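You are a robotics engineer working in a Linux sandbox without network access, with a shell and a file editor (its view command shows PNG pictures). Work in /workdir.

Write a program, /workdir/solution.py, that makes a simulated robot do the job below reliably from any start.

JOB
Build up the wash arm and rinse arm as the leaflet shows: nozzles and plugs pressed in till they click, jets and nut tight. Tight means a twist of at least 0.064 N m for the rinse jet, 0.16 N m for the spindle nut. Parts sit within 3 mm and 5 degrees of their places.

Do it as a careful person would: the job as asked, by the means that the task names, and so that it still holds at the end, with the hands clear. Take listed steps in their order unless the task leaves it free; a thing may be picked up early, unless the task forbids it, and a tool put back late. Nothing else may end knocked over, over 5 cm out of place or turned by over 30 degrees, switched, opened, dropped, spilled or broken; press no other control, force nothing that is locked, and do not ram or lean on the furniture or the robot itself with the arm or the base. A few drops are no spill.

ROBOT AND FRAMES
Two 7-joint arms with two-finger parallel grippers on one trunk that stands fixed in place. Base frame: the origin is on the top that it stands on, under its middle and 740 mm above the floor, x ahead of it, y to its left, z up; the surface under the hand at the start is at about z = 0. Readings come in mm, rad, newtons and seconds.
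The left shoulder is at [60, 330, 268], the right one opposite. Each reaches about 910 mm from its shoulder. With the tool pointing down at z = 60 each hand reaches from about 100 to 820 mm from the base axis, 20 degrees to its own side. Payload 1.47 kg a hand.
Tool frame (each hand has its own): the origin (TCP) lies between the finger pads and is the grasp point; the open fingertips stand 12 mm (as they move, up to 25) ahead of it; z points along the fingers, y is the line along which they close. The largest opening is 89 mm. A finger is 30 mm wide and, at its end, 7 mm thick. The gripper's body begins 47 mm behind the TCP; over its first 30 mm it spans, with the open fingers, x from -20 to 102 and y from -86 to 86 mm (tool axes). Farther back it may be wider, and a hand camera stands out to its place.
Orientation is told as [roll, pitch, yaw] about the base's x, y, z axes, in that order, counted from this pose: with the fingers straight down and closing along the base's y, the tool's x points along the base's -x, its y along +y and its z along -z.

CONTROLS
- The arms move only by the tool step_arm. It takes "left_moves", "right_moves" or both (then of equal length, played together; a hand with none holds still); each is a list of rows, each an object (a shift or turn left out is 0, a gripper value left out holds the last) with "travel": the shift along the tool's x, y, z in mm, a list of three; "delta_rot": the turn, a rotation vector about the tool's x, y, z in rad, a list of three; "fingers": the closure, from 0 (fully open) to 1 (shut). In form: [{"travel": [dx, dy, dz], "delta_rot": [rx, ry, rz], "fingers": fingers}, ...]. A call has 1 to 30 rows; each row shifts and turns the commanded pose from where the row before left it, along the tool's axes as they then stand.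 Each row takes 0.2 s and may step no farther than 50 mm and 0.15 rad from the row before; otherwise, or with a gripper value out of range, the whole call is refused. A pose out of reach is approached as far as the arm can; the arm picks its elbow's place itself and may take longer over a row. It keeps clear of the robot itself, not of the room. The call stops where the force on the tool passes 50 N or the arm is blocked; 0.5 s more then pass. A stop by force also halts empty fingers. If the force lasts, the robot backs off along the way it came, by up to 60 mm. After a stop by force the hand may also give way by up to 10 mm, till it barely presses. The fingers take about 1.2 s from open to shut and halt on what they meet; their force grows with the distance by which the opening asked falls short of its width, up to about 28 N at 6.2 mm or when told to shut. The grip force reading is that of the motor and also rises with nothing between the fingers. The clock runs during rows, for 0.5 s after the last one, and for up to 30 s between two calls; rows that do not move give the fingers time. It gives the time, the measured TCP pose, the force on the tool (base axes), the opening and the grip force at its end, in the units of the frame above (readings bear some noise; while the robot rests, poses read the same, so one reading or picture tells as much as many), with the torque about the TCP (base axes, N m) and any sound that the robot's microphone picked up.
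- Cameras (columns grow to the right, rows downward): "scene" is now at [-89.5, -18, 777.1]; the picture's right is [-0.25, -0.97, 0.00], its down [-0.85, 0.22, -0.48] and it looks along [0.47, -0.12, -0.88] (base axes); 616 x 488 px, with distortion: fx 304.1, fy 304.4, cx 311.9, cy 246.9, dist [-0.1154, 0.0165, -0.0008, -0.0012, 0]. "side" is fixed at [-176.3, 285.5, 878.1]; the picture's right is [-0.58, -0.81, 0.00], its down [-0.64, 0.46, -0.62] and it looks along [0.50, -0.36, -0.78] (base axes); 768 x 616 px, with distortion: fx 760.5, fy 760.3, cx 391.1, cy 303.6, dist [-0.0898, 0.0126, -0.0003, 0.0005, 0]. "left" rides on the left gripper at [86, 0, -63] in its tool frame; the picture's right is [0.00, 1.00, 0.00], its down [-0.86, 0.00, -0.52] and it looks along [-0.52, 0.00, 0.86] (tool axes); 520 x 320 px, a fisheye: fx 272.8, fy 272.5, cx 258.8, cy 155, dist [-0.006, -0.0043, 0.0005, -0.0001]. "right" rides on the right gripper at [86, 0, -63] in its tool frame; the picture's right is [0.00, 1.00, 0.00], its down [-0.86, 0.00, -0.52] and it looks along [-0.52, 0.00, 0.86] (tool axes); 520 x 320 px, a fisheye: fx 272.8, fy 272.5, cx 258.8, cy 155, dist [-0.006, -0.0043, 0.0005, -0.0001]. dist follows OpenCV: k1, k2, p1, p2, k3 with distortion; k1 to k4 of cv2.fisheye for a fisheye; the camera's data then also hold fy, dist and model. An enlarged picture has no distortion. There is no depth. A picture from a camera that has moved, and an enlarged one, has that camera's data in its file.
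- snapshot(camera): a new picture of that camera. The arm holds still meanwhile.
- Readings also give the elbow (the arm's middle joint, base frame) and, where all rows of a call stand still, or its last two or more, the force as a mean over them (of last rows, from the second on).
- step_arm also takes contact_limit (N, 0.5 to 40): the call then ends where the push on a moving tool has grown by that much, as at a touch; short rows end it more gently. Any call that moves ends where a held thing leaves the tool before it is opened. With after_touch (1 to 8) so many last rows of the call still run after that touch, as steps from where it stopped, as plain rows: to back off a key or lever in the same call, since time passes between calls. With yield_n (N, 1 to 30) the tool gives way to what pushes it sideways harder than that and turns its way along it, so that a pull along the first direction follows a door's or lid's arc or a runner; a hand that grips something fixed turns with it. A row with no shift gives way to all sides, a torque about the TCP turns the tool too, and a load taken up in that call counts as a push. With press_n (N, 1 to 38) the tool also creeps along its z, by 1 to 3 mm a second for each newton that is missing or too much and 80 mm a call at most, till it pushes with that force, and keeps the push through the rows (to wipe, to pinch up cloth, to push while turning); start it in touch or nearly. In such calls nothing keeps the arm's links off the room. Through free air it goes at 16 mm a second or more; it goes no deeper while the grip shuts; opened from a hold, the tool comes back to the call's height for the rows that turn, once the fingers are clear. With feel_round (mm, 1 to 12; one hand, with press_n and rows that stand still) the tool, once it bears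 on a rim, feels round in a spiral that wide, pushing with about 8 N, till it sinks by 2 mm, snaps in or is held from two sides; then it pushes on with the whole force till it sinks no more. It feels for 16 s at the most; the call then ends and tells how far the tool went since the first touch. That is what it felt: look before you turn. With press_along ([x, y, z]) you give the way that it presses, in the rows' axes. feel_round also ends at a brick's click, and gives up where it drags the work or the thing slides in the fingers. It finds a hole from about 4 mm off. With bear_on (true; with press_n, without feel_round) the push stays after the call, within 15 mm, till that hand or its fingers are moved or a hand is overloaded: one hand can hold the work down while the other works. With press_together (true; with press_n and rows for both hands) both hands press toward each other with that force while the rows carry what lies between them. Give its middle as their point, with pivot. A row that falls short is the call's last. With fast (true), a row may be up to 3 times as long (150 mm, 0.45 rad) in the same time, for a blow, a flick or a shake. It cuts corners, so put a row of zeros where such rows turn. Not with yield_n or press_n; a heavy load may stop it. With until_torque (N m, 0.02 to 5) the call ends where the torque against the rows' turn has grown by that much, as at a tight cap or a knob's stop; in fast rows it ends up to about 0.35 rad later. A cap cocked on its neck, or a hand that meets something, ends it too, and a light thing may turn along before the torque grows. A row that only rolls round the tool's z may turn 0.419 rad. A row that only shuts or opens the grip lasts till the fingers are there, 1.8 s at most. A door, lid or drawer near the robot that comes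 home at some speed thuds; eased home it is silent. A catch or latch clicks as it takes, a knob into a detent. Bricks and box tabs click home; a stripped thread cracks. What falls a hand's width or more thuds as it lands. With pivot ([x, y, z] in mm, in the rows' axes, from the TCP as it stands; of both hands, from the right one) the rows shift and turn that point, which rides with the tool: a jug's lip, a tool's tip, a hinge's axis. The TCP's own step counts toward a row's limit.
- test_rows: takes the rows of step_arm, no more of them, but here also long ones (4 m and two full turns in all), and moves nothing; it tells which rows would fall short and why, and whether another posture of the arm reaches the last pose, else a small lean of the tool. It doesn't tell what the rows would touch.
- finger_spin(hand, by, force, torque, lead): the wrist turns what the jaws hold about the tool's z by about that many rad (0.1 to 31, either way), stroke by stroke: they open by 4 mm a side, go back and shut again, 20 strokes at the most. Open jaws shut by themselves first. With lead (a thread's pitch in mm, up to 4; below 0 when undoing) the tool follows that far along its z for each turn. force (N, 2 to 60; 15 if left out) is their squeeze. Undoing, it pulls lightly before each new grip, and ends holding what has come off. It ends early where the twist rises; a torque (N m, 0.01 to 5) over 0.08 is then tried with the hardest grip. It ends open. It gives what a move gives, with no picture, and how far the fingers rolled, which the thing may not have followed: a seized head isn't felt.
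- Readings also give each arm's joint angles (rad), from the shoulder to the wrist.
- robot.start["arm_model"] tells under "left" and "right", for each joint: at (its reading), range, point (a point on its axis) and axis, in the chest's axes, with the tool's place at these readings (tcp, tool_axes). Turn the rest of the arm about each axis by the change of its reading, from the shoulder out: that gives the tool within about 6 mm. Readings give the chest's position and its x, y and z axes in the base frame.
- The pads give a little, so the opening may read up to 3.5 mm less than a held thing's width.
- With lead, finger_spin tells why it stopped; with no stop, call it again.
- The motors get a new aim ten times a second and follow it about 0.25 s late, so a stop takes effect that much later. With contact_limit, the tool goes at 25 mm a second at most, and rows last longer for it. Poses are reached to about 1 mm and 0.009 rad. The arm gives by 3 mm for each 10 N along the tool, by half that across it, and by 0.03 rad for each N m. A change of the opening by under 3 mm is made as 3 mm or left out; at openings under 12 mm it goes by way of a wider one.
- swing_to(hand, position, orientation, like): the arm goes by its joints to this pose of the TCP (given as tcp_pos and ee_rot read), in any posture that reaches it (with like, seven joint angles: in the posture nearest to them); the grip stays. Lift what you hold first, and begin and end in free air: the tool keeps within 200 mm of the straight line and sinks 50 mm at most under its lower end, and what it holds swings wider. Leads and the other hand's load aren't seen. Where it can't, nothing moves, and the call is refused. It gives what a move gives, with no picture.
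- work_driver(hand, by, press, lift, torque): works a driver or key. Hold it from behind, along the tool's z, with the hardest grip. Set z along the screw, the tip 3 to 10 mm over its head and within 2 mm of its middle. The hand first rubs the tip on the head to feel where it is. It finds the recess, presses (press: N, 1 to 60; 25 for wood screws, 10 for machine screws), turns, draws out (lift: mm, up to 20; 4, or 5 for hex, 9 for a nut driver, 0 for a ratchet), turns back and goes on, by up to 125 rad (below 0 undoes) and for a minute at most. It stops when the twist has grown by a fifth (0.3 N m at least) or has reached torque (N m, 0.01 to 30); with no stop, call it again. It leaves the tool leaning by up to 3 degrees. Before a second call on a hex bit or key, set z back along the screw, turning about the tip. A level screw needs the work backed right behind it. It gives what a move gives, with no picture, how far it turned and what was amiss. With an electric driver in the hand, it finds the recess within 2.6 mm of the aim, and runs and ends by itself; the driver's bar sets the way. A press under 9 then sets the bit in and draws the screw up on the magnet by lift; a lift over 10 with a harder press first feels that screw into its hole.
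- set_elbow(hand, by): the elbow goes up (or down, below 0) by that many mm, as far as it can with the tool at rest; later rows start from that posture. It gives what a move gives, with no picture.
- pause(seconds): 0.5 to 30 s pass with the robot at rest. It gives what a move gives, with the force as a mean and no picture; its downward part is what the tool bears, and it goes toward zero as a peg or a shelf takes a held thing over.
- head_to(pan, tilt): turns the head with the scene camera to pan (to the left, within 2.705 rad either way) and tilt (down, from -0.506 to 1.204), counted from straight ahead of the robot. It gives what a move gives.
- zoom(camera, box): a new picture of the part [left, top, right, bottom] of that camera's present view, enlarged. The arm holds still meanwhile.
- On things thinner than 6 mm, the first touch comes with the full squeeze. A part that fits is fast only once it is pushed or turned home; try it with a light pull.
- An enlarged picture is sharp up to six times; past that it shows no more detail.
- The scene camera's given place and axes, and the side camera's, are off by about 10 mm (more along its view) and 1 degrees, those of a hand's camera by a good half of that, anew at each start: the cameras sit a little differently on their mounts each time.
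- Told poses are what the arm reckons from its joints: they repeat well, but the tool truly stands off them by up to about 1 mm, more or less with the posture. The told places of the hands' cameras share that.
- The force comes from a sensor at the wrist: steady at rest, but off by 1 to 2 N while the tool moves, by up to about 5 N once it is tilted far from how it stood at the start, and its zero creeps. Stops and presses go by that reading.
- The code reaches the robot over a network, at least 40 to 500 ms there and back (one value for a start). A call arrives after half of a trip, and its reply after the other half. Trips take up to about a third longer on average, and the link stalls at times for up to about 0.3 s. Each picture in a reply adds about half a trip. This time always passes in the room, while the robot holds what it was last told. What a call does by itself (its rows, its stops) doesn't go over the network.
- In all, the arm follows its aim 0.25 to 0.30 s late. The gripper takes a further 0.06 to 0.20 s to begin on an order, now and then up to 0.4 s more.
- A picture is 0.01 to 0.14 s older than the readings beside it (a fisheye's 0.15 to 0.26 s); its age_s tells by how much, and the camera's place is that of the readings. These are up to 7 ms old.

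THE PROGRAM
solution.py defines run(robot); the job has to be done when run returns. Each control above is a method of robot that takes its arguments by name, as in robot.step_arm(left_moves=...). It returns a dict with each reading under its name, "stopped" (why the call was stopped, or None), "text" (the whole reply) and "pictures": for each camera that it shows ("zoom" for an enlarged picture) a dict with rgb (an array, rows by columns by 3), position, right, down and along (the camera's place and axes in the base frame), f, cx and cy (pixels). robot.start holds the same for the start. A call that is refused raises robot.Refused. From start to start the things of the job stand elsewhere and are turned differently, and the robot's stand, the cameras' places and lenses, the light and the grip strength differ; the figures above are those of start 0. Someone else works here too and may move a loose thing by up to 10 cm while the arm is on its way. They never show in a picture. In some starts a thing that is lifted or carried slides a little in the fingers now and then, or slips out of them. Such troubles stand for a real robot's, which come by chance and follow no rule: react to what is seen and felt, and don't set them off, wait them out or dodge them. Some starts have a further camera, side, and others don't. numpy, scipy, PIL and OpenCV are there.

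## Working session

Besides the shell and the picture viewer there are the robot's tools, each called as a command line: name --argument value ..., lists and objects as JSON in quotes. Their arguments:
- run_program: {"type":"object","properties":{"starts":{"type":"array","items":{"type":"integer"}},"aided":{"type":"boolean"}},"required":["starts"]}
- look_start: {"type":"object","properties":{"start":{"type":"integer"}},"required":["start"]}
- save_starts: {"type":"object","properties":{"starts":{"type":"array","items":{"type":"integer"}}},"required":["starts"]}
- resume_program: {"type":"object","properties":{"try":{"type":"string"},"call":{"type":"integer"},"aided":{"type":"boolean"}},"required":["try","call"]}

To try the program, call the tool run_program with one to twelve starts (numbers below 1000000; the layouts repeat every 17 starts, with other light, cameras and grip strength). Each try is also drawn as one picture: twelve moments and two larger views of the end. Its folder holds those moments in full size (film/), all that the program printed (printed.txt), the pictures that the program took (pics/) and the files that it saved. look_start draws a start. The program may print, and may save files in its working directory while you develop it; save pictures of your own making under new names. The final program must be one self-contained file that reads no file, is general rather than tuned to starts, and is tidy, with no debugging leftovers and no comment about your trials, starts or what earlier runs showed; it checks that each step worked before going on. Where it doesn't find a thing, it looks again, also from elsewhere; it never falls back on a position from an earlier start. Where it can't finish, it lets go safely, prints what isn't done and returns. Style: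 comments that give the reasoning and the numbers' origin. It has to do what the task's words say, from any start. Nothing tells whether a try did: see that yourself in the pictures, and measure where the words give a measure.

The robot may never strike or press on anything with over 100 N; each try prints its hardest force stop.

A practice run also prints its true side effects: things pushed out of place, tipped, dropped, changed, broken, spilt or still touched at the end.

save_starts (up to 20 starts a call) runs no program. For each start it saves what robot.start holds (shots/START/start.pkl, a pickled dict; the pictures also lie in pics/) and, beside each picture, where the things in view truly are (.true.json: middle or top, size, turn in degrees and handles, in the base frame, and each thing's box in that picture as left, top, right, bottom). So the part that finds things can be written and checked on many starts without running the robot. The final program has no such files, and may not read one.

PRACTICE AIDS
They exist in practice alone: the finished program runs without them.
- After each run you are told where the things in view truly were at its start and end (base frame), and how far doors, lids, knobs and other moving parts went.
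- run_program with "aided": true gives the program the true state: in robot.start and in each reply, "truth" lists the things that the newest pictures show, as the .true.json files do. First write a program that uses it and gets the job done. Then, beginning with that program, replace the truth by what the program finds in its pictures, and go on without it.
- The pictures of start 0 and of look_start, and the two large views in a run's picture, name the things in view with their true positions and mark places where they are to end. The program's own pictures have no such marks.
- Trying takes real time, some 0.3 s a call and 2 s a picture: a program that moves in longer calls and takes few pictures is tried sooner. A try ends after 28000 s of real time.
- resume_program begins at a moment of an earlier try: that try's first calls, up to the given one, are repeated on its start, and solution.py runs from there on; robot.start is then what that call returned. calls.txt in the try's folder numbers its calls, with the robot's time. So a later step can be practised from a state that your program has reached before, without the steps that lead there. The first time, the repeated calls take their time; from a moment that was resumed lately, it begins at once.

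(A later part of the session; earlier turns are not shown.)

```bash
cd /workdir; cat src/75_handling.py
```

```text
# ---------------------------------------------------------------- handling

SPINDLE_TOP, SHOULDER_TOP = 146.4, 132.4        # the spindle is 8 mm thick between these heights, and 12 mm below
PITCH_OF_THREAD = 1.25                          # M8


class Hands:
    """Takes, carries and fits parts, and checks each of these steps."""

    def __init__(self, rig, eyes, scene, planner):
        self.rig, self.eyes, self.scene, self.planner = rig, eyes, scene, planner
        self.grip = dict.fromkeys(HANDS)        # the grasp that each hand has shut on
        self.zero = dict.fromkeys(HANDS)        # what its force sensor read when it last stood free at its present tilt
        self.level_at = 0.0                     # the height at which the hand that holds a fitted arm keeps it level

    def confirm(self, hand, part, firmness, target=None, least=0.45):
        """Looks at a part from where the hand is, and gives its pose."""
        picture = self.eyes.shoot(hand, part.pose.p if target is None else target, min(part.kind.radius, 60) + 16)
        pose, share = self.scene.refit([picture], part, firmness)
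        if share < least:
            part.close = False
            raise Trouble(f"the {part.kind.name} isn't where it should be")
        return pose

    def take(self, grasp):
        """Shuts a hand on a part, after a last look from just above it."""
        rig, hand, part = self.rig, grasp.hand, grasp.part
        print('take', hand, part, 'lean', np.degrees(angle_between(grasp.tool().z, -UP)).round(), (grasp.way.pitch, round(grasp.way.tilt), grasp.width), 'spot', grasp.hold.local(grasp.way.middle), grasp.opening, round(grasp.cost, 2))  #DEV
        self.planner.failed.append((hand, grasp.tool()))        # until it has worked
        rig.fingers(hand, grasp.opening)
        rig.go(hand, rig.space(hand).above(grasp.approach()), *grasp.course())
        if part in self.scene.bars():   # on the spindle it lies level but may have swung; the two arms' reckonings differ a little
            firmness = upright(0.8, 0.05)
        else:                           # one picture can't tell height from distance, so the height is kept
            firmness = stiffness([2, 2, 0.05], [0.005, 0.005, 0.05])
        part.move(self.confirm(hand, part, firmness, grasp.tool()([0, 0, 20])))
        self.zero[hand] = rig.force(hand)

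        tool, approach = grasp.tool(), grasp.approach()
        down = unit(tool.p - approach.p)
        # The arm's reckoning may be 1 mm off; where the pads have to go right down to the table, they feel for it.
        to_table = not apart(tool(hand_skin(grasp.opening)), self.scene.fixtures, PAD_GAP + 0.8)
        touched = rig.move(hand, [approach], 5, contact_limit=8)
        if not touched:
            rig.settle(hand, approach)
            touched = rig.feel(hand, down, 22 + 2.5 * to_table, [22], step=2)
        short = (tool.p - rig.pose(hand).p) @ down
        if touched and short > 2:
            part.close = False
            raise Trouble(f"the fingers met something beside the {part.kind.name}")
        if norm(tool.p - rig.pose(hand).p) > 5:
            raise Trouble(f"the {hand} arm falls short of the {part.kind.name}")
        rig.settle(hand, tool + down * -(short + 0.5) * touched)
        print('  touched', touched, to_table, round(short, 2), rig.pose(hand).p - tool.p)  #DEV
        self.grip[hand] = grasp
        # Rubber goes oval in a full grip, and the seal has to stay round to pass over its boss.
        rig.fingers(hand, grasp.width - 5 if part.kind is SEAL else 0)
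        rig.rest(hand, 1)
        print('  grip', rig.opening(hand), grasp.width, rig.state[hand + '_gripper_force'], rig.force(hand))  #DEV
        if not -grasp.way.give < rig.opening(hand) - grasp.width < 2:
            part.close = False
            raise Trouble(f"the fingers didn't shut on the {part.kind.name}")
        self.planner.failed.pop()

    def back_out(self, hand):
        across = self.rig.pose(hand).y
        self.rig.shift(hand, unit(UP - (UP @ across) * across) * 20, 5)
        self.rig.rise(hand)

    def let_go(self, hand):
        grasp, self.grip[hand], self.rig.load[hand] = self.grip[hand], None, NO_BALLS
        self.rig.fingers(hand, grasp.opening)
        self.back_out(hand)

    def pick(self, grasp):
        rig, hand, part = self.rig, grasp.hand, grasp.part
        rig.park(OTHER[hand])
        self.take(grasp)
        self.scene.loose.remove(part)
        skin = part.skin(4)
        for other in self.scene.loose:      # what leaned on it will now lie differently
            other.close &= apart(skin, other.solids(), 1.5)
        rig.load[hand], rig.heard = grasp.load(), ""
        rig.shift(hand, UP * 14, 3)
        rig.rise(hand)

    def held(self, grasp):
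        """The part where the hand now holds it."""
        return Part(grasp.part.kind, self.rig.pose(grasp.hand) * grasp.hold.inverse(), close=True)

    def carry(self, grasp, goal, aside=0.0):
        """Brings a part over its goal. There, or shifted `aside`, it is looked at, as it may have slid or turned
        between the pads. Gives the picture."""
        rig, hand, kind = self.rig, grasp.hand, grasp.part.kind
        hover = rig.space(hand).above(goal * grasp.hold)
        rig.go(hand, hover + aside, hover, *grasp.at(goal), step=25 if kind in ARMS else 45)
        if rig.opening(hand) < grasp.width - 7 or kind is SEAL and "thud" in rig.heard:     # the fingers don't shut after the seal
            raise Dropped(f"the {kind.name} has left the fingers")
        tool, start = rig.pose(hand), self.held(grasp).pose
        picture = self.eyes.shoot(hand, start.p - 12 * UP - aside / 2, min(kind.radius, 50) + 32)
        views, self.zero[hand] = [(picture, picture.hidden)], rig.force(hand)
        pose, share, _ = fit(views, kind.features, start, stiffness([0.7, 0.2, 0.7], [0.003, 0.03, 0.003], tool.R), (3, 2, 1.2, 0.8))
        print('  in hand', (pose.p - start.p) @ tool.R, np.degrees(turn_of(pose.R @ start.R.T)) @ tool.R, round(share, 2), 'w', rig.opening(hand), 'pic', picture.index)  #DEV
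        LOG[picture.index]['held'] = (kind.name, start.p, start.R)  #DEV
        if share < (0.5 if kind is SEAL else 0.75):     # the squeezed seal never fits well
            firmness = stiffness([3, 0.2, 3], [0.003, 0.15, 0.003], tool.R)
            fits = [fit(views, kind.features, start.turned(turn(tool.y * angle), start.p) + -drop * UP, firmness, (4, 3, 2, 1.2, 0.8))
                    for angle in (0, -0.2, 0.2) for drop in np.arange(-3, 2 * kind.band + 4, 3)]
            slid = max(fits, key=lambda entry: entry[1])
            print('  slid?', (slid[0].p - start.p) @ tool.R, np.degrees(turn_of(slid[0].R @ start.R.T)) @ tool.R, round(slid[1], 2))  #DEV
            if slid[1] > share + 0.15:
                pose, share, _ = slid
        if share > 0.55 and (norm(pose.p - start.p) > (3.5 if kind is SEAL else 1.8) or norm(turn_of(pose.R @ start.R.T)) > 0.035):
            grasp.hold = pose.inverse() * tool
            rig.load[hand] = grasp.load()
            if not self.planner.still_fits(grasp, goal):
                raise Trouble(f"the {kind.name} has slid in the fingers")
        return picture

    def height(self, grasp, goal):
        return self.rig.pose(grasp.hand).p[2] - (goal * grasp.hold).p[2]

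    def lower(self, grasp, goal, to, wary=(), limit=3.0):
        """Lowers a part till it is `to` mm above its goal, or touches. Gives whether it touched."""
        height = self.height(grasp, goal)
        touched = height > to + 0.5 and self.rig.feel(grasp.hand, -UP, height - to, [height - at for at in wary], limit=limit)
        print('  lower', round(height, 1), '->', round(to, 1), touched, self.rig.pose(grasp.hand).p - (goal * grasp.hold).p, self.push(grasp.hand))  #DEV
        return touched

    def come_over(self, grasp, goal, height):
        """Lowers a part to some height straight above its goal. Gives whether it touched on the way."""
        def aim_down():
            self.rig.settle(grasp.hand, goal * grasp.hold + self.height(grasp, goal) * UP)

        aim_down()
        if self.lower(grasp, goal, height):
            return True
        aim_down()
        return False

    def put_down(self, grasp, goal):
        part = grasp.part
        print('put down at', goal.p)  #DEV
        self.carry(grasp, goal)
        touched = self.come_over(grasp, goal, 8) or self.lower(grasp, goal, -6, [3, -3])
        if not touched and self.height(grasp, goal) > 5:
            self.planner.failed.append((grasp.hand, goal * grasp.hold))
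            raise Trouble(f"the {grasp.hand} arm falls short of the table")
        part.pose, part.close = goal, not grasp.way.tilt        # one that lies may roll
        self.scene.loose.append(part)
        self.let_go(grasp.hand)
        if part.close:
            part.pose = self.confirm(grasp.hand, part, stiffness([2, 2, 0.05], [0.005, 0.005, 0.1]))

    def relocate(self, grasp, goal):
        self.pick(grasp)
        self.put_down(grasp, goal)

    def drag(self, grasp):
        """Moves a loose part along the grasp's legs, and lowers it after each till it rests. Where it snags it is left,
        unless it would be left standing on end. Gives how far the hand has gone."""
        rig, hand = self.rig, grasp.hand
        rig.park(OTHER[hand])
        self.take(grasp)
        grasp.part.close, start, snagged = False, rig.pose(hand), False
        for leg in takewhile(lambda _: not snagged, grasp.legs):
            scale = [1, 1, rig.pose(hand).p[2] / (start * leg[0]).p[2]]     # to the height at which it does rest
            poses = [Pose((start * pose).p * scale, start.R @ pose.R) for pose in leg]
            snagged = rig.play(hand, rig.rows(hand, poses[1:], 5), contact_limit=8 + 6 * len(grasp.legs))
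            print('  dragged', snagged, rig.pose(hand).p - start.p, 'to', rig.pose(hand).p, rig.opening(hand), self.push(hand))  #DEV
            if snagged:
                self.planner.failed.append((hand, grasp.tool()))
            if snagged and leg is not grasp.legs[-1]:
                rig.play(hand, rig.rows(hand, poses[np.argmin([norm(pose.p - rig.pose(hand).p) for pose in poses]):0:-1], 10))
            if grasp.opening:
                rig.feel(hand, -UP, rig.pose(hand).p[2], step=2.5, limit=4)
                print('  rests', rig.pose(hand).p, self.push(hand))  #DEV
        gone = rig.pose(hand).p - start.p
        self.let_go(hand)
        return gone

    def steady(self, hand, bar, reach, axes):
        """Holds a fitted arm by one end, as it would see-saw under 2 N, and swings it into line with some axes."""
        grasp = self.planner.on_bar(hand, bar, reach, axes)
        if not grasp:
            raise NoWay(f"the {hand} hand can't hold the {bar.kind.name}")
        self.take(grasp)
        print('  swivel', np.degrees(wrap(grasp.swing_to - heading(bar.pose.x))))  #DEV
        if self.rig.move(hand, grasp.arc(self.rig.pose(hand), 0.04), 14, contact_limit=15):
            raise Trouble(f"the {bar.kind.name} doesn't turn freely")
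        bar.move(Pose([*self.scene.manifold.pose.p[:2], bar.pose.p[2]], axes))
        self.scene.update_work()
        self.level_at = self.rig.pose(hand).p[2]

    def push(self, hand):
        return self.rig.force(hand) - self.zero[hand]

    def bear(self, hand, force):
        """Sets the push on a held part to so many newtons, straight down, so that a chamfer can lead it sideways.
        A hand that holds the arm's far end takes up its share of the lever, and keeps the arm level."""
        rig, holder = self.rig, OTHER[hand]
        change = force * UP - self.push(hand)
        changes = {hand: (change, 0)}
        if self.grip[holder]:       # the arm tips about its washer's edge; a part that slides builds up 0.7 of the force
            near, far = (abs(self.grip[holder].part.pose.local(rig.pose(h).p)[0]) for h in (hand, holder))
            lever = 0.7 * (near - 20) / (far + 20)
            changes[holder] = lever * change[2] * UP - level(self.push(holder)), (self.level_at - rig.pose(holder).p[2]) * UP
        rig.nudge(changes)
        print('   bear', round(force, 1), rig.pose(hand).p, self.push(hand), *([round(rig.pose(holder).p[2] - self.level_at, 1), self.push(holder)] if self.grip[holder] else []))  #DEV

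    def ease(self, hand, most, done=lambda: False):
        """Pushes harder by 4 N a step, up to `most`, till it is `done`. Gives whether it came to that."""
        at_most = 0
        for _ in range(30):
            push = self.push(hand)[2]
            at_most += push > most - 2
            if done() or at_most == 3:
                break
            self.bear(hand, min(max(push, 0) + 4, most))
        return done()

    def relax(self, hand):
        for _ in range(4):
            if norm(self.push(hand)) < 2.5 and not (self.grip[OTHER[hand]] and abs(self.push(OTHER[hand])[2]) > 3):
                break
            self.bear(hand, 0)

    def is_fast(self, hand):
        """Tries a held part with a light pull. Lifting the rinse arm by it takes only a good newton."""
        self.relax(hand)
        self.rig.nudge({hand: (np.zeros(3), 4 * UP)})
        fast = self.push(hand)[2] < -1
        print('   pull', self.push(hand), fast)  #DEV
        self.rig.nudge({hand: (np.zeros(3), -4 * UP)})
        return fast

    def work_down(self, grasp, goal, to, wary=()):
        """Lowers a part on the spindle till it is `to` mm above its seat, and eases it past the edges that it catches on.
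        The most is asked of the bush: its chamfer may have to push the wash arm's hub aside, which takes about 10 N."""
        for _ in range(25):
            if not self.lower(grasp, goal, to, wary, limit=4.5):        # rubbing along the spindle reads up to 4 N
                return
            past = max(self.height(grasp, goal) - 3, to + 0.5)
            freed = self.ease(grasp.hand, 20 if grasp.part.kind is BUSH else 10, lambda: self.height(grasp, goal) < past)
            self.relax(grasp.hand)
            if not freed:
                break
        raise Trouble(f"the {grasp.part.kind.name} doesn't go down the spindle")

    def centre(self, grasp, thickness):
        """Touches the spindle with a part's bore from four sides, and goes to the middle of that."""
        rig, hand, kind = self.rig, grasp.hand, grasp.part.kind
        middle, play = rig.pose(hand), kind.bore - thickness
        across = unit(level(middle.y))
        for way in (across, np.cross(UP, across)):
            for limit in (2.0, 3.5):        # the force reads 1 to 2 N off in motion, so a touch that comes early is false
                ends = []
                for side in (1, -1):
                    if not rig.feel(hand, side * way, play + 7, step=1, limit=limit):
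                        raise Trouble(f"the {kind.name} isn't round the spindle")
                    ends.append((rig.pose(hand).p - middle.p) @ way)
                print('  centre', np.round(ends, 2))  #DEV
                if ends[0] - ends[1] > 0.72 * play:
                    break
            middle = middle + np.mean(ends) * way
            rig.settle(hand, middle)

    def thread(self, grasp, goal):
        """Lowers a part over the spindle on to its seat. Where it ends up it has a millimetre of play or less, finer
        than the cameras tell; so it is first centred by touch, at a height where it has more."""
        kind = grasp.part.kind
        top, shoulder = np.array([SPINDLE_TOP, SHOULDER_TOP]) + kind.middle - goal.p[2]
        height, thickness, steps = {SEAL: (20, 12, [9]), WASH_ARM: (6, 12, []), BUSH: (top - 7, 8, [shoulder, 20])
                                    }.get(kind, (top - 7, 8, [shoulder]))
        if self.height(grasp, goal) < height:       # it was taken where it had stuck
            self.rig.shift(grasp.hand, (height - self.height(grasp, goal)) * UP, 4)
        self.come_over(grasp, goal, top + 6)
        self.work_down(grasp, goal, height, [top])
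        self.centre(grasp, thickness)
        self.scene.manifold.blend(Pose(level(self.held(grasp).pose.p), self.scene.manifold.pose.R))
        self.work_down(grasp, goal, 4.5, steps)
        self.lower(grasp, goal, -5, [3, -3])

    def enter(self, grasp, goal, rim, inside, force):
        """Leads a part's stem into its hole. At `rim` above the seat it would stand beside it, at `inside` it is in."""
        def height():
            return self.height(grasp, goal)

        if not self.come_over(grasp, goal, rim + 5):
            self.lower(grasp, goal, 0, [rim, inside])
        self.ease(grasp.hand, force, lambda: height() < inside - 2)
        if height() > (rim + inside) / 2:
            self.find_hole(grasp.hand)
            self.bear(grasp.hand, force)
            print('   after', (self.rig.pose(grasp.hand).p - (goal * grasp.hold).p), self.push(grasp.hand))  #DEV

    def find_hole(self, hand):
        self.relax(hand)
        self.rig.rest(hand, press_n=8, feel_round=4)
        print('  feel_round', [l for l in self.rig.state['text'].splitlines() if not l.startswith(('left_', 'right_', 'chest', 'head pan', 'time_s')) and 'joints allow' not in l])  #DEV

    def press_in(self, grasp, goal):
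        """Presses a nozzle or plug into the wash arm till it clicks. Its stem is 10 mm long."""
        rig, hand = self.rig, grasp.hand

        def clicked():
            return "snap" in rig.heard

        rig.heard = ""
        self.enter(grasp, goal, 10, 6.5, 10)
        self.ease(hand, 42, lambda: clicked() or self.height(grasp, goal) < -2.5)
        self.relax(hand)
        if not clicked() and self.height(grasp, goal) < 7:      # the pads slip at about 25 N, so the shut fingertips go on
            rig.fingers(hand, grasp.opening)
            rig.shift(hand, 30 * UP, 5)
            rig.fingers(hand, 0)
            if rig.feel(hand, -UP, 24, step=1.5):
                self.ease(hand, 42, clicked)
                self.relax(hand)
        if not clicked():
            raise Trouble(f"the {grasp.part.kind.name} didn't click")

    def screw_in(self, grasp, goal, rim, thread, torque):
        """Sets a jet or the nut on its thread, which begins `thread` mm above its seat, and turns it tight. It first
        gets half a turn under a light push, so that it stands by itself when finger_spin opens the jaws."""
        rig, hand, kind = self.rig, grasp.hand, grasp.part.kind
        self.enter(grasp, goal, rim, thread + 0.5, 5)
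        # All of the thread, and what is left of it where the part was begun before; in radians.
        whole, left = 2 * np.pi / PITCH_OF_THREAD * np.array([thread, min(self.height(grasp, goal), thread)])
        rows = rig.roll_room(hand, np.pi)
        rig.play(hand, rows + [STILL] * 2, until_torque=torque)
        print('   rolled', len(rows), rig.pose(hand).p, self.push(hand), rig.joints(hand))  #DEV
        if not self.is_fast(hand):
            raise Trouble(f"the {kind.name} didn't catch its thread")
        turned = len(rows) * ROLL_STEP
        while turned < whole + 6 * np.pi:
            reply = rig.call("finger_spin", hand=hand, by=24, force=15, torque=torque, lead=PITCH_OF_THREAD)
            turned += reply["fingers rolled"]
            print('   spin', reply["fingers rolled"], reply.get('strokes'), (rig.pose(hand).p - (goal * grasp.hold).p), 'of', left, turned)  #DEV
            if reply["stopped"]:
                break
        if "rose to the torque" not in (reply["stopped"] or ""):
            raise Trouble(f"the {kind.name} didn't come tight")
        if turned < left - 2 * np.pi:
            rig.call("finger_spin", hand=hand, by=-min(whole + 2 * np.pi, 31), force=30, lead=-PITCH_OF_THREAD)
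            raise Trouble(f"the {kind.name} came tight too early")
```

```bash
cd /workdir; cat src/80_job.py src/90_main.py src/00_head.py
```

```text
# ---------------------------------------------------------------- the job

HOLD_AT = {WASH_ARM: 178, RINSE_ARM: 102}       # the wash arm is held at its end, the rinse arm between its jets


class Seat:
    """Where a part belongs: on the manifold's axis with its lower end at `height`, or in the arm's hole at `reach`."""

    def __init__(self, scene, kind, height, bar=None, reach=0.0):
        self.scene, self.kind, self.height, self.bar, self.reach = scene, kind, height, bar, reach
        self.pad_gap = 3.0 if bar else 1.5                  # a part that is pressed in may slide a little in the pads
        self.hold_at = -np.sign(reach) * (135 if abs(reach) == 70 else HOLD_AT.get(bar, 0))     # keeps the hands apart
        self.fastens = bool(bar) or kind is NUT             # a ring or an arm need only lie there
        self.part, self.done = None, False                  # a part may lie on it without being home

    @property
    def base(self):
        return next(part for part in self.scene.built if part.kind is self.bar) if self.bar else self.scene.manifold

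    def pose(self):
        if self.bar:
            return self.base.pose * Pose([self.reach, 0, self.kind.middle + self.height])
        return Pose(level(self.base.pose.p) + UP * (self.height + self.kind.middle), self.scene.home(self.kind))

    def goals(self):
        return [self.pose() * Pose([0, 0, 0], about_z(a)) for a in np.radians(range(0, 360, 180 if self.kind in ARMS else 30))]

    def hands(self, nearer_first):
        """Each hand fills the wash arm's holes on its own side, while the other holds the other end."""
        return [HANDS[self.reach < 0]] if self.bar is WASH_ARM else nearer_first

    def takes(self, held):
        """Whether a part is so far into its hole that it may be fast there, or so far down the spindle that it can be left."""
        offset = held.pose.p - self.pose().p
        return norm(level(offset)) < 8 and offset[2] < (10 if self.fastens else 25)

    def put(self, part, pose):
        """Notes that a part now lies on it."""
        self.clear()
        self.part, part.pose, part.close = part, pose, True
        self.base.carried.append(part)
        self.scene.built.append(part)
        self.scene.update_work()

    def clear(self):
        if self.part:
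            self.base.carried.remove(self.part)
            self.scene.built.remove(self.part)
        self.part = None

    def look(self):
        """Finds out whether a part lies on it, or has stopped short of it: in the hole, or on a step of the spindle."""
        self.clear()
        pose = self.pose()
        steps = (0, 4, 8) if self.bar else {0, 8, 20 * (self.kind is BUSH), max(SHOULDER_TOP - self.height, 0)}
        pictures = self.scene.views(pose.p + max(steps) / 2 * UP, min(self.kind.radius, 80) + 20 + max(steps) / 2, 200, self.base)
        views, firmness = [(picture, picture.hidden) for picture in pictures], stiffness([3, 3, 3], [0.1, 0.1, 0.3])
        found = max((Part(self.kind, *fit_widely(views, self.kind.features, pose + step * UP, firmness, (5, 3, 2, 1.2, 0.8)))
                     for step in steps), key=lambda part: part.share)
        print('  on seat?', found.pose.p - pose.p, found, self.kind in ARMS or max(coloured(*view, found) for view in views), 'pic', pictures[0].index)  #DEV
        if found.share > 0.55 and (self.kind in ARMS or max(coloured(*view, found) for view in views) > 0.3):
            self.put(found, found.pose)
            # The wash arm's bore is wide, as the bush goes into it; so it still has to be centred.
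            self.done = not self.fastens and self.kind is not WASH_ARM and found.pose.p[2] - pose.p[2] < 1.5 and found.tilt() < 4
        return bool(self.part)

    def __str__(self):
        return self.kind.name + (f" at {self.reach:+.0f} mm" if self.bar else "")


class Job:
    def __init__(self, robot):
        self.rig = Rig(robot)
        self.eyes = Eyes(self.rig)
        self.scene = scene = Scene(self.rig, self.eyes)
        self.planner = Planner(self.rig, scene)
        self.hands = Hands(self.rig, self.eyes, scene, self.planner)
        # The leaflet's order. Heights on the spindle add up the parts' own; in the arms they count from the hub's middle.
        # The inner jets come first, so that the hand that holds the arm is never near the one that turns.
        self.seats = ([Seat(scene, kind, height) for kind, height in ((SEAL, 39), (THRUST, 48), (WASH_ARM, 56), (BUSH, 60))]
                      + [Seat(scene, NOZZLE, -3, WASH_ARM, reach) for reach in (60, 100, 140, -60, -100, -140)]
                      + [Seat(scene, PLUG, -3, WASH_ARM, reach) for reach in (-180, 180)]
                      + [Seat(scene, SPACER, 91), Seat(scene, RINSE_ARM, 107)]
                      + [Seat(scene, JET, -1.3, RINSE_ARM, reach) for reach in (70, -70, 135, -135)]
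                      + [Seat(scene, TOP_WASHER, 125), Seat(scene, NUT, 134.3)])

    def set_up(self):
        self.eyes.find_bench()
        for hand in HANDS:
            self.rig.park(hand)
        self.eyes.calibrate()
        self.scene.fixtures = [solid.moved(self.eyes.bench) for solid in (*RACKS.values(), *RESTS, MAT, TABLE)]
        self.scene.survey()

    def candidates(self, kind, seat):
        """The loose parts of a kind, the handiest first."""
        def cost(part):
            room = min([norm(part.pose.p - other.pose.p) for other in self.scene.loose if other is not part] + [60])
            return (part.tilt() > 30) - 0.5 * part.close - room / 60 - 2 * min(part.share, 0.6) + norm(part.pose.p - seat.pose().p) / 600

        return sorted((part for part in self.scene.loose if part.kind is kind), key=cost)

    def blocker(self, part, plan):
        """The first thing to move so that `plan`, told which parts to disregard, finds a way."""
        skin = part.skin(8)
        others = [other for other in self.scene.loose if other is not part and not apart(skin, other.solids(), 110)]
        others.sort(key=lambda other: gap(skin, other.solids()).min())
        return next((others[count] for count in range(min(len(others), 4)) if plan(others[:count + 1])), None)

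    def improve(self, part, wish, useful=lambda part: True, depth=2):
        """One step toward having a part upright at a free and useful spot. Gives whether there was one to take."""
        if not part.close:
            try:
                self.scene.measure(part)
                return True
            except NoWay:
                pass
        elif plan := self.planner.better_place(part, wish, useful):
            self.hands.relocate(*plan)
            return True
        other = depth and self.blocker(part, lambda without: self.planner.better_place(part, wish, useful, without))
        print('blocker of', part, ':', other)  #DEV
        return bool(other) and self.improve(other, other.pose.p, depth=depth - 1)

    def turn_bar(self, bar, axes):
        """Turns a fitted arm about the spindle by one of its ends, the one nearer to the robot first."""
        for side in sorted((1, -1), key=lambda side: side * (bar.pose.x[0] + axes[0, 0])):
            reach = side * HOLD_AT[bar.kind]
            for hand in self.scene.hands_for(bar.pose([reach, 0, 0])):
                if self.planner.on_bar(hand, bar, reach, axes):
                    self.rig.park(OTHER[hand])
                    self.hands.steady(hand, bar, reach, axes)
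                    self.hands.let_go(hand)
                    return True
        return False

    def uncover(self, part):
        """Turns a fitted arm away from a part that has come to lie under it or close beside it."""
        for bar in self.scene.bars():
            along, across, _ = bar.pose.local(part.pose.p)
            if abs(across) < 60 and abs(along) < bar.kind.radius + 60:
                return self.turn_bar(bar, about_z(-0.6 * np.sign(along * across)) @ bar.pose.R)
        return False

    def dislodge(self, part):
        """Drags a part into the open. That may push others along, so the bench is looked over again."""
        grasp = part.close and self.planner.to_open(part)
        if grasp:
            part.pose += level(self.hands.drag(grasp))
            self.scene.survey()
        return bool(grasp)

    def fetch(self, seat):
        """A grasp with which a part can go on the seat. Parts are sought, measured, stood up and moved as that needs."""
        ways, search = self.planner.ways_to(seat), self.scene.search(seat.kind)
        for _ in range(20):
            candidates = self.candidates(seat.kind, seat)
            for part in candidates:
                def useful(moved):
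                    return self.planner.can_take(moved, ways, seat.hands(self.scene.hands_for(moved.pose.p)), part)

                if part.close and (grasp := self.planner.to_seat(part, seat)):
                    return grasp
                if self.improve(part, (part.pose.p + seat.pose().p) / 2, useful):
                    break
            else:
                if candidates and not self.rig.leeway:
                    self.rig.leeway = 9.0
                elif self.planner.failed:
                    self.planner.failed.clear()
                elif not (any(map(self.uncover, candidates)) or any(map(self.dislodge, candidates)) or next(search, False)):
                    break
        raise Trouble(f"no {seat.kind.name} is to be had")

    def clear_under(self, zone):
        """Moves the parts that an arm would hang over."""
        stuck = []
        for _ in range(30):
            under = [part for part in self.scene.loose if part.kind in SMALL_KINDS and part not in stuck
                     and (np.abs(self.scene.manifold.pose.local(part.pose.p)[:2]) < zone - 4).all()]
            if not under:
                return
            if not self.improve(under[0], under[0].pose.p):
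                stuck.append(under[0])

    def hold_base(self, seat, grasp):
        """The other hand takes hold of the spray arm. Meanwhile the part waits low where it was picked up; if that
        is in the way, above and beyond its seat; and else high up."""
        rig, hand = self.rig, grasp.hand

        def go_ahead():
            for goal in self.planner.placings(grasp, seat.goals())[:1]:
                hover = rig.space(hand).above(goal * grasp.hold)
                rig.go(hand, hover + seat.base.pose.x * np.sign(seat.reach) * 80, hover, *grasp.at(goal))

        for make_room in (lambda: None, go_ahead, lambda: rig.park(hand)):
            try:
                make_room()
                return self.hands.steady(OTHER[hand], seat.base, seat.hold_at, self.scene.home(seat.bar))
            except NoWay:
                if self.hands.grip[OTHER[hand]]:
                    break
        raise NoWay(f"the {OTHER[hand]} hand can't hold the {seat.bar.name}")

    def bring(self, seat):
        """Brings a part over its seat. Gives the grasp and the part's goal."""
        rig, scene, hands = self.rig, self.scene, self.hands
        if seat.kind in ARMS:
            self.clear_under(WASH_ZONE if seat.kind is WASH_ARM else RINSE_ZONE)
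        grasp = self.fetch(seat)
        hands.pick(grasp)
        if seat.bar:
            self.hold_base(seat, grasp)
        goals = self.planner.placings(grasp, seat.goals(), alone=False)
        if not goals:
            raise NoWay(f"the {grasp.hand} hand doesn't reach the seat")
        # The seat is measured again by the hand that will fit the part, as the two arms' reckonings differ.
        # A spray arm would hide the manifold from straight above.
        goal, base = goals[0], seat.base
        aside = 45 * goal.y * np.sign(goal.y @ (SHOULDER[grasp.hand] - goal.p)) * (seat.kind in ARMS)
        picture = hands.carry(grasp, goal, aside)
        # A jet is heavy enough to tip the rinse arm within its bore's play, which lifts the other end by up to 4 mm.
        firmness = stiffness([1.2, 1.2, 0.01], [0.001, 0.02, 0.01], base.pose.R) if seat.kind is JET else upright(1.5, 0.01)
        pose, share = scene.refit([picture], base, firmness, held=[hands.held(grasp)])
        if share > 0.45:    # the manifold is known by touch, and little of it shows here, so this finding counts half
            goal = pose * base.pose.inverse() * goal if seat.bar else goal + (pose.p - base.pose.p) / 2
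        elif 0 < share < 0.3 and not seat.bar:
            raise Trouble("the manifold isn't where it was")
        return grasp, goal

    def take_in_place(self, seat):
        """Takes hold of a part that lies on its seat without being home. Gives the grasp and the part's goal."""
        grasp = self.planner.to_seat(seat.part, seat)
        if not grasp:
            raise NoWay(f"neither hand can take the {seat.kind.name} where it is")
        if seat.bar:
            self.rig.park(grasp.hand)
            self.hands.steady(OTHER[grasp.hand], seat.base, seat.hold_at, self.scene.home(seat.bar))
        else:
            self.rig.park(OTHER[grasp.hand])
        self.hands.take(grasp)
        pose, home = seat.part.pose, seat.pose()
        place = [*pose.p[:2], home.p[2]] if seat.fastens else home.p
        return grasp, home if seat.kind in ARMS else Pose(place, shortest_turn(pose.z, UP) @ pose.R)

    def mount(self, seat):
        hands, kind = self.hands, seat.kind
        grasp, goal = self.take_in_place(seat) if seat.part else self.bring(seat)
        if seat.bar is WASH_ARM:
            hands.press_in(grasp, goal)
        elif kind is JET:       # both are turned to about twice the twist that counts as tight
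            hands.screw_in(grasp, goal, 7.6, 3.7, 0.14)
        elif kind is NUT:
            hands.screw_in(grasp, goal, 12.1, 7.5, 0.3)
        else:
            hands.thread(grasp, goal)
        seat.put(grasp.part, seat.pose() if kind in ARMS else Pose(seat.pose().p, goal.R))
        seat.done = seat.fastens        # the click or the twist has told
        hands.let_go(grasp.hand)
        if seat.bar:
            hands.let_go(OTHER[grasp.hand])
        elif not seat.done:
            lies = hands.confirm(grasp.hand, seat.part, stiffness([1, 1, 1], 0.03), least=0.35)
            if lies.p[2] - seat.pose().p[2] > 3 or angle_between(lies.z, UP) > np.radians(5):
                raise Trouble(f"the {kind.name} isn't right down")
            seat.done = True

    def line_up(self):
        """Turning the nut may take the arms along, so at the end they are brought back into line."""
        for _ in range(3):
            self.scene.survey()
            off = [bar for bar in self.scene.bars() if angle_between(bar.pose.x, self.scene.home(bar.kind)[:, 0]) > np.radians(2.5)]
            if not off:
                return
            for bar in off[::-1]:
                self.turn_bar(bar, self.scene.home(bar.kind))
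        raise Trouble("the arms don't stay in line")

    def free_hands(self, seat, dropped):
        """Lets go of what is fitted or stuck, and puts a carried part down."""
        rig, scene, hands = self.rig, self.scene, self.hands
        carried = None
        for hand in sorted(HANDS, key=lambda h: bool(hands.grip[h] and hands.grip[h].part in scene.bars())):
            grasp = hands.grip[hand]
            if not grasp:
                hands.back_out(hand)
            elif (dropped or grasp.part in scene.loose + scene.built or abs(rig.opening(hand) - grasp.width) > 7
                  or seat and seat.takes(hands.held(grasp)) and (not seat.fastens or hands.is_fast(hand))):
                hands.let_go(hand)
            else:
                carried = grasp
                rig.rise(hand)
        if carried:
            rig.park(OTHER[carried.hand])
            hands.put_down(carried, self.planner.put_aside(carried, carried.part.pose.p, bool) or carried.part.pose)

    def recover(self, seat, trouble):
        """Frees the hands and finds out how things stand."""
        if seat:
            self.scene.manifold.close = False       # it stands loose, and may have been dragged
        for _ in range(4):
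            try:
                self.free_hands(seat, isinstance(trouble, Dropped))
                if self.scene.fixtures:
                    self.scene.survey()
                if seat and not seat.done and seat.look():
                    self.scene.survey()     # the head took it for a loose part
                return
            except SETBACKS as another:
                print('  in recovery:', repr(another))  #DEV
                trouble = another

    def persist(self, step, seat=None, attempts=12):
        """Does a step, and after trouble tries it again. Gives whether it worked."""
        failed, count, self.rig.leeway = self.planner.failed, len(self.planner.failed), 0.0
        for attempt in range(attempts):
            if len(failed) == count:        # no grasp was to blame this time, so all get another chance
                failed.clear()
            count, self.planner.whim = len(failed), 1.5 * (attempt > 1)
            try:
                step(seat) if seat else step()
                return True
            except SETBACKS as trouble:
                print(f"{seat or step.__name__}: {trouble}")
                print('TROUBLE', seat, repr(trouble), ckpt(self, f't{CALLS[0]}'), '' if isinstance(trouble, Trouble) else traceback.format_exc())  #DEV
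                self.recover(seat, trouble)
                if seat and seat.done:
                    return True
        return False

    def give_up(self):
        """What a hand still holds is lowered till it rests on something, and let go there."""
        for hand in HANDS:
            if self.hands.grip[hand]:
                with suppress(Trouble):
                    self.rig.feel(hand, -UP, self.rig.pose(hand).p[2])
                    self.hands.let_go(hand)

    def run(self):
        if self.persist(self.set_up, attempts=3):
            for seat in self.seats:
                print('=====', seat, 't', round(self.rig.state['time_s']), 'real', round(time.time() - T0), 'cpu', round(time.process_time()), ckpt(self, CALLS[0]))  #DEV
                if not self.persist(self.mount, seat):
                    break
        left = [str(seat) for seat in self.seats if not seat.done]
        if not left and not self.persist(self.line_up, attempts=3):
            left = ["lining up the arms"]
        if left:
            self.give_up()
        print("Not done: " + ", ".join(left) if left else "The wash arm and the rinse arm are built up.")


def run(robot):
    Job(robot).run()
"""Builds up the wash arm and the rinse arm on their manifold, in the leaflet's order.

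The hands' cameras are calibrated on the racks and the head's camera on the mat. The head surveys the bench, and a
hand's camera then measures each part by fitting its outline. A part that lies on its side or its head is stood up
first. Rings and arms are centred on the spindle by touch. Nozzles and plugs are pressed in till they click, and the
jets are turned to a torque, while the other hand holds the arm; the nut comes last. Each step is checked by sight,
force or sound, and after trouble it is tried again from a fresh look.

Lengths are in mm, forces in N and angles in rad unless degrees are named. Places are in the base frame.
"""
```

```bash
cd /workdir; cat src/40_motion.py
```

```text
# ---------------------------------------------------------------- planning moves

NO_BALLS = np.zeros((0, 4))
FIRST_MOVING, FIRST_ELBOW, FIRST_WRIST, FIRST_TOOL = 4, 11, 20, len(ARM_BALLS)     # places in the list of an arm's balls
JOINT_WEIGHT = np.array([1.0, 1.2, 0.8, 1.0, 0.6, 0.6, 0.3])
EASY_POSTURE = np.array([0.3, -0.1, 0.0, 2.0, 0.0, 1.3, 0.0])       # elbow up, hand down in front
# The hand high up ahead of its own shoulder. The first of these hides least from the head, the last needs least room.
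PARKING = np.array([[q, -0.25, 0.05 - q, 1.75, 0.0, 1.55, 0.0] for q in (0.55, 0.3, 0.1, -0.1, -0.3)])


class Space:
    """The room that one arm has while the other stands still.

    The whole arm keeps clear of the `room` and the `work`, and stays above all loose parts. Near the parts (`close`)
    the hand itself is left out of that, as its true shape is checked against them."""

    def __init__(self, hand, tool_balls, room, work, other_balls, leeway=0.0):
        self.hand, self.tool_balls, self.room, self.work, self.leeway = hand, tool_balls, room, work, leeway
        self.other, self.other_radii = other_balls

    def margins(self, centres, radii):
        """How far each ball is from the nearest thing, less the margin that it is given."""
        least = centres[..., 2] - CLUTTER_TOP - 6
        for solid in self.room + self.work:
            least = np.minimum(least, solid.distance(centres) - 14)
        return least - radii

    def clearance(self, q, close=False):
        centres, radii = arm_balls(self.hand, q, self.tool_balls)
        moving = slice(FIRST_MOVING, FIRST_TOOL if close else None)
        c, r = centres[..., moving, :], radii[moving]
        least = np.minimum(self.margins(c, r).min(-1), self.between(c, r, self.other, self.other_radii) - 15)
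        for solid in self.room:     # the arm picks its elbow's place itself, so elbow and forearm get more room
            least = np.minimum(least, (solid.distance(centres[..., FIRST_ELBOW:FIRST_WRIST + 4, :])
                                       - radii[FIRST_ELBOW:FIRST_WRIST + 4]).min(-1) - 25)
        if close:       # the hand may come near the other hand, but not near the other arm
            least = np.minimum(least, self.between(centres[..., FIRST_TOOL:, :], radii[FIRST_TOOL:],
                                                   self.other[:FIRST_TOOL], self.other_radii[:FIRST_TOOL]) - 12)
        own = self.between(centres[..., FIRST_WRIST:, :], radii[FIRST_WRIST:], centres[..., :FIRST_ELBOW, :], radii[:FIRST_ELBOW])
        folded = self.between(centres[..., FIRST_TOOL:, :], radii[FIRST_TOOL:],
                              centres[..., FIRST_ELBOW:FIRST_WRIST + 1, :], radii[FIRST_ELBOW:FIRST_WRIST + 1])
        # The robot's own guard holds the tool up to 22 mm off the column under its shoulder, and 17 mm off the other one.
        near, far = (self.between(centres[..., FIRST_TOOL:, :], radii[FIRST_TOOL:], c[..., :FIRST_MOVING + 1, :], r[:FIRST_MOVING + 1])
                     for c, r in ((centres, radii), (self.other, self.other_radii)))
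        return np.minimum.reduce([least, own - 10, folded - 10, np.minimum(near - 24, far - 20) + self.leeway])

    @staticmethod
    def between(a, a_radii, b, b_radii):
        squares = (a * a).sum(-1)[..., :, None] + (b * b).sum(-1)[..., None, :] - 2 * a @ np.swapaxes(b, -1, -2)
        return (np.sqrt(np.maximum(squares, 0)) - a_radii[:, None] - b_radii).min((-1, -2))

    def above(self, pose):
        """The pose, raised till the tool is in free air. Beside a wall it has to draw away from that as well."""
        rises, away = np.arange(40, 230, 10)[:, None] * UP, level(nearest(self.room, pose.p).outward(pose.p))
        for shifts in (rises + aside * away for aside in (0, 20, 40)):
            free = self.margins(pose(self.tool_balls[:, :3]) + shifts[:, None], self.tool_balls[:, 3]).min(-1) > 4
            if free.any():
                return pose + shifts[free.argmax()]
        return pose + rises[-1]

    def costs(self, q, near):
        """How poor postures are: far from `near`, awkward, cramped, near a joint's end or near a singularity."""
        room = self.clearance(q, close=True)
        agility = np.linalg.svd(jacobian(self.hand, q), compute_uv=False)[..., -1]
        return (0.3 * norm((q - near) * JOINT_WEIGHT) + 0.6 * norm(((q - EASY_POSTURE) * JOINT_WEIGHT)[..., :6])
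                + np.where(room > -3, np.maximum(25 - room, 0) / 15, np.inf)
                + 4 * np.maximum(0.45 - joint_room(q), 0) + 25 * np.maximum(0.09 - agility, 0))

    def line(self, q, poses, close=True):
        """The posture after straight moves through the poses, or None where the arm can't make them."""
        floor = min(-5.0 if close else 0.0, float(self.clearance(q, close)) - 0.5)
        for pose in poses:
            path = follow(self.hand, q, pose)
            if path is None or self.clearance(path, close).min() < floor:
                return None
            q = path[-1]
        return q

    def entry(self, poses, near):
        """A posture in free air at poses[0] from which straight moves lead through the rest, and its cost."""
        q = postures(self.hand, poses[-1])
        q = q[(np.abs(q[:, 0]) < 2.6) & (np.abs(q[:, 2]) < 2.4) & (q[:, 3] > 0.55)]
        costs, tried = self.costs(q, near) if len(q) else [], []
        for i in np.argsort(costs):
            if costs[i] == np.inf or len(tried) == 5:
                break
            if all(np.abs(q[i] - other).max() > 0.2 for other in tried):
                start = self.line(q[i], poses[-2::-1])
                if start is not None and self.clearance(start) > 2.5 and self.line(start, poses[1:]) is not None:
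                    return start, costs[i]
                tried.append(q[i])
        return None, np.inf

    def free(self, a, b, floor):
        steps = 2 + int(np.abs((b - a) * JOINT_WEIGHT).sum() / 0.035)
        return self.clearance(np.linspace(a, b, steps)).min() >= floor

    def path(self, start, goal, rng):
        """Postures to swing through, each leg straight in the joints (two trees grown at random till they meet)."""
        floor = min(0.0, float(self.clearance(start)) - 2)
        if self.free(start, goal, floor):
            return [goal]
        trees = [([start], [-1]), ([goal], [-1])]
        for count in range(1500):
            grown, met = trees[count % 2], trees[1 - count % 2]
            spread = 0.25 + min(count, 300) / 300
            wish = np.clip(start + rng.random() * (goal - start) + rng.normal(size=7) * spread, JOINT_LOW + 0.15, JOINT_HIGH - 0.15)
            i = int(norm((np.array(grown[0]) - wish) * JOINT_WEIGHT).argmin())
            step = wish - grown[0][i]
            new = grown[0][i] + step * min(1, rng.uniform(0.15, 0.8) / norm(step * JOINT_WEIGHT))
            if self.clearance(new) < max(floor, -3) or not self.free(grown[0][i], new, floor):
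                continue
            grown[0].append(new)
            grown[1].append(i)
            j = int(norm((np.array(met[0]) - new) * JOINT_WEIGHT).argmin())
            if self.free(new, met[0][j], floor):
                legs = self.branch(grown, len(grown[0]) - 1)[::-1] + self.branch(met, j)
                return self.shortened(legs[::-1] if count % 2 else legs, floor)
        return None

    def detour(self, start, legs):
        """The length of the tool's track through some postures, with what it runs high up counted twice."""
        q = np.concatenate([np.linspace(a, b, 12) for a, b in zip([start, *legs], legs)])
        track = chain(self.hand, q)[1][:, 7]
        return norm(np.diff(track, axis=0)) @ (1 + ramp(track[1:, 2], 200, 350))

    @staticmethod
    def branch(tree, i):
        nodes = []
        while i >= 0:
            nodes.append(tree[0][i])
            i = tree[1][i]
        return nodes

    def shortened(self, legs, floor):
        kept, i = [], 0
        while i < len(legs) - 1:
            i = next(j for j in range(len(legs) - 1, i, -1) if j == i + 1 or self.free(legs[i], legs[j], floor))
            kept.append(legs[i])
        return kept


# ---------------------------------------------------------------- the robot

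STILL = {"travel": [0, 0, 0]}
ROLL_STEP = 0.25    # rad a row


def rows_between(start, goal, step):
    """The rows of a straight move, each of at most `step` mm, and turning in proportion."""
    twist = turn_of(start.R.T @ goal.R)
    count = 1 + int(max(norm(goal.p - start.p), 320 * norm(twist)) / step)
    return [{"travel": (turn(twist * k / count).T @ start.local(goal.p) / count).tolist(), "delta_rot": (twist / count).tolist()}
            for k in range(count)]


class Rig:
    """The robot's controls in the base frame, with every move checked against the room first."""

    def __init__(self, robot):
        self.robot, self.state = robot, robot.start
        self.room, self.work = list(MAST), []               # what the arms keep clear of: the fixed and the built
        self.load = {hand: NO_BALLS for hand in HANDS}      # balls round what a hand carries, in its tool frame
        self.axes = {hand: self.pose(hand).R for hand in HANDS}     # as commanded; the measured ones lag by up to 0.01 rad
        self.leeway = 0.0       # how much nearer to the columns a hand may try to go; at worst the guard holds it back
        self.rng = np.random.default_rng(0)
        self.heard = ""

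    def call(self, control, **arguments):
        """A stop at a force or twist that was asked for is an outcome; any other stop is trouble."""
        try:
            reply = getattr(self.robot, control)(**arguments)
        except self.robot.Refused as refusal:
            raise NoWay(f"{control} was refused: {refusal}") from refusal
        if "left_tcp_pos" in reply:
            self.state = reply
        for hand in HANDS:
            for row in arguments.get(hand + "_moves", ()):
                self.axes[hand] = self.axes[hand] @ turn(row.get("delta_rot", [0, 0, 0]))
            if reply.get("stopped") or arguments.get("hand") == hand:
                self.axes[hand] = self.pose(hand).R
        self.heard += "".join(line for line in reply["text"].splitlines() if line.startswith("heard"))
        stopped = reply.get("stopped") or ""
        if "left the tool" in stopped:
            raise Dropped(stopped)
        if stopped and "as was asked" not in stopped and not {"torque", "lead", "until_torque", "feel_round"} & set(arguments):
            raise Trouble(stopped)
        return reply

    def pose(self, hand):
        return Pose(self.state[hand + "_tcp_pos"], Rotation.from_euler("xyz", self.state[hand + "_ee_rot"]).as_matrix() @ TOOL_DOWN)

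    def joints(self, hand):
        return np.array(self.state[hand + "_joint angles"], float)

    def opening(self, hand):
        return self.state[hand + "_gripper_width"]

    def force(self, hand):
        return np.array(self.state.get(hand + "_mean force", self.state[hand + "_contact_force"]), float)

    def tool_balls(self, hand):
        return np.concatenate([hand_balls(self.opening(hand)), self.load[hand]])

    def space(self, hand, tool_balls=None, alone=False):
        """With `alone`, the other arm is taken to be parked."""
        other = OTHER[hand]
        balls = arm_balls(other, self.parking(other) if alone else self.joints(other), self.tool_balls(other))
        return Space(hand, self.tool_balls(hand) if tool_balls is None else tool_balls, self.room, self.work, balls, self.leeway)

    def play(self, hand, rows, **options):
        """Gives whether the rows ended at a touch."""
        return any(self.call("step_arm", **{hand + "_moves": rows[first:first + 30]}, **options)["stopped"]
                   for first in range(0, len(rows), 30))

    def rows(self, hand, poses, step):
        """The rows of straight moves through some poses."""
        lag = Pose([0, 0, 0], self.pose(hand).R.T @ self.axes[hand])
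        way = [pose * lag for pose in (self.pose(hand), *poses)]
        return [row for a, b in zip(way, way[1:]) for row in rows_between(a, b, step)]

    def move(self, hand, poses, step, **options):
        if self.space(hand).line(self.joints(hand), poses) is None:
            raise NoWay(f"the {hand} arm has no room for a straight move")
        return self.play(hand, self.rows(hand, poses, step), **options)

    def shift(self, hand, by, step=45.0, **options):
        return self.play(hand, self.rows(hand, [self.pose(hand) + by], step), **options)

    def nudge(self, changes):
        """For each hand, changes the force on the tool by a first vector and shifts it by a second. A pushed arm also
        gives sideways and tilts, which jams a peg, so that is made up for. A rest follows, so that the forces read true."""
        moves = {}
        for hand, (force, shift) in changes.items():
            J, axes = jacobian(hand, self.joints(hand)), self.axes[hand]
            give = J / JOINT_SPRINGS @ J[:3].T @ force
            travel = axes.T @ (shift - 1000 * give[:3]) - TOOL_GIVE @ axes.T @ force
            moves[hand + "_moves"] = [{"travel": (travel / 2).tolist(), "delta_rot": (-axes.T @ give[3:] / 2).tolist()}] * 2 + [STILL] * 2
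        self.call("step_arm", **moves)

    def roll_room(self, hand, angle):
        """The rows that roll the tool clockwise by an angle, or by as much of it as the arm has room for."""
        space, q, tool, rows = self.space(hand), self.joints(hand), self.pose(hand), []
        while len(rows) * ROLL_STEP < angle:
            q = space.line(q, [tool * Pose([0, 0, 0], about_z((len(rows) + 1) * ROLL_STEP))])
            if q is None:
                break
            rows.append({"delta_rot": [0, 0, ROLL_STEP]})
        return rows

    def settle(self, hand, goal):
        """Along each of the base's axes the tool sticks, and then slips by a millimetre or 0.009 rad. The readings
        show where that leaves it, so it is nudged along those axes where another such step brings it nearer."""
        for _ in range(4):
            now = self.pose(hand)
            shift, twist = goal.p - now.p, turn_of(goal.R @ now.R.T)
            shift, twist = shift * (np.abs(shift) > [0.6, 0.6, 0.8]), twist * (np.abs(twist) > 0.008)
            if not shift.any() and not twist.any():
                break
            self.play(hand, self.rows(hand, [Pose(now.p + shift, turn(twist) @ now.R)], 12) + [STILL])

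    def feel(self, hand, way, length, wary=(), step=4.0, limit=3.0):
        """Goes along a direction till the tool touches something, and gives whether it did. Within 3 mm of the
        distances `wary` it creeps by 1 mm a row, as a stop takes effect a quarter of a second late."""
        steps = []
        while sum(steps) < length - 0.01:
            gone = sum(steps)
            steps.append(min(max(min([at - 3 - gone for at in wary if gone < at + 3] + [step]), 1), length - gone))
        way = self.axes[hand].T @ way
        return self.play(hand, [{"travel": (way * step).tolist()} for step in steps], contact_limit=limit)

    def rest(self, hand, rows=2, **options):
        return self.play(hand, [STILL] * rows, **options)

    def fingers(self, hand, opening):
        if abs(opening - self.opening(hand)) > 1:
            self.play(hand, [{"fingers": float(np.clip(1 - opening / FULL_OPENING, 0, 1))}])

    def swing(self, hand, goal):
        """Goes through free air to a posture. A part is carried along the shortest and lowest of several paths."""
        for _ in range(3):
            space, start = self.space(hand), self.joints(hand)
            paths = list(takewhile(bool, (space.path(start, goal, self.rng) for _ in range(8 if len(self.load[hand]) else 1))))
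            if not paths:
                break
            try:
                for leg in min(paths, key=lambda legs: space.detour(start, legs)):
                    self.swing_leg(hand, leg)
                return
            except NoWay:
                continue
        raise NoWay(f"the {hand} arm finds no path")

    def swing_leg(self, hand, goal, longest=0.7):
        """swing_to takes a short leg straight in the joints, as it was checked; on a long one it may pick a way of
        its own or refuse. So legs are cut up, and more finely where one is refused."""
        start = self.joints(hand)
        count = int(np.ceil(np.abs((goal - start) * [1, 1, 1, 1, 1, 1, 0.5]).max() / longest - 0.01))
        for q in np.linspace(start, goal, count + 1)[1:]:
            pose = tool_pose(hand, q)
            try:
                self.call("swing_to", hand=hand, position=pose.p.tolist(), like=q.tolist(),
                          orientation=Rotation.from_matrix(pose.R @ TOOL_DOWN).as_euler("xyz").tolist())
            except NoWay:
                if longest < 0.2:
                    raise
                return self.swing_leg(hand, goal, longest / 2)

    def go(self, hand, *poses, step=45.0):
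        """Goes through free air to the first pose, in a posture from which straight moves lead through the others.
        It goes straight, or up, across and down, where that is safe and leaves the arm about as well placed as a swing would."""
        space, now = self.space(hand), self.joints(hand)
        start, cost = space.entry(poses, now)
        ends = [self.pose(hand), poses[0]]
        top = max(pose.p[2] for pose in ends)
        for way in [ends[1:]] + [[*(pose + UP * (z - pose.p[2]) for pose in ends), ends[1]] for z in (top, top + 90)]:
            first = space.line(now, way, close=False)
            last = None if first is None else space.line(first, poses[1:])
            if last is not None and space.costs(last, now) < cost + 0.6:
                self.play(hand, self.rows(hand, way, step))
                return
        if start is None:
            raise NoWay(f"the {hand} arm has no posture for this")
        self.swing(hand, start)

    def rise(self, hand):
        """Goes up into free air, or as far toward it as the arm can."""
        space, now = self.space(hand), self.pose(hand)
        if space.margins(now(space.tool_balls[:, :3]), space.tool_balls[:, 3]).min() < 0:
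            way = space.above(now).p - now.p
            for share in np.arange(1, 0, -8 / norm(way)):
                if space.line(self.joints(hand), [now + share * way]) is not None:
                    self.shift(hand, share * way, 25)
                    return

    def parking(self, hand):
        """The posture that an arm has once it is parked."""
        now = self.joints(hand)
        postures = PARKING + np.eye(7)[6] * np.clip(now[6], -2.5, 2.5)
        space = Space(hand, self.tool_balls(hand), self.room, self.work, (SHOULDER[OTHER[hand]][None], np.zeros(1)))
        best = postures[np.minimum(space.clearance(postures), 1).argmax()]
        return now if np.abs(now - best).max() < 0.1 else best

    def park(self, hand):
        """Takes an arm out of the other's way and out of the head's view."""
        if (self.parking(hand) != self.joints(hand)).any():
            self.swing(hand, self.parking(hand))
```

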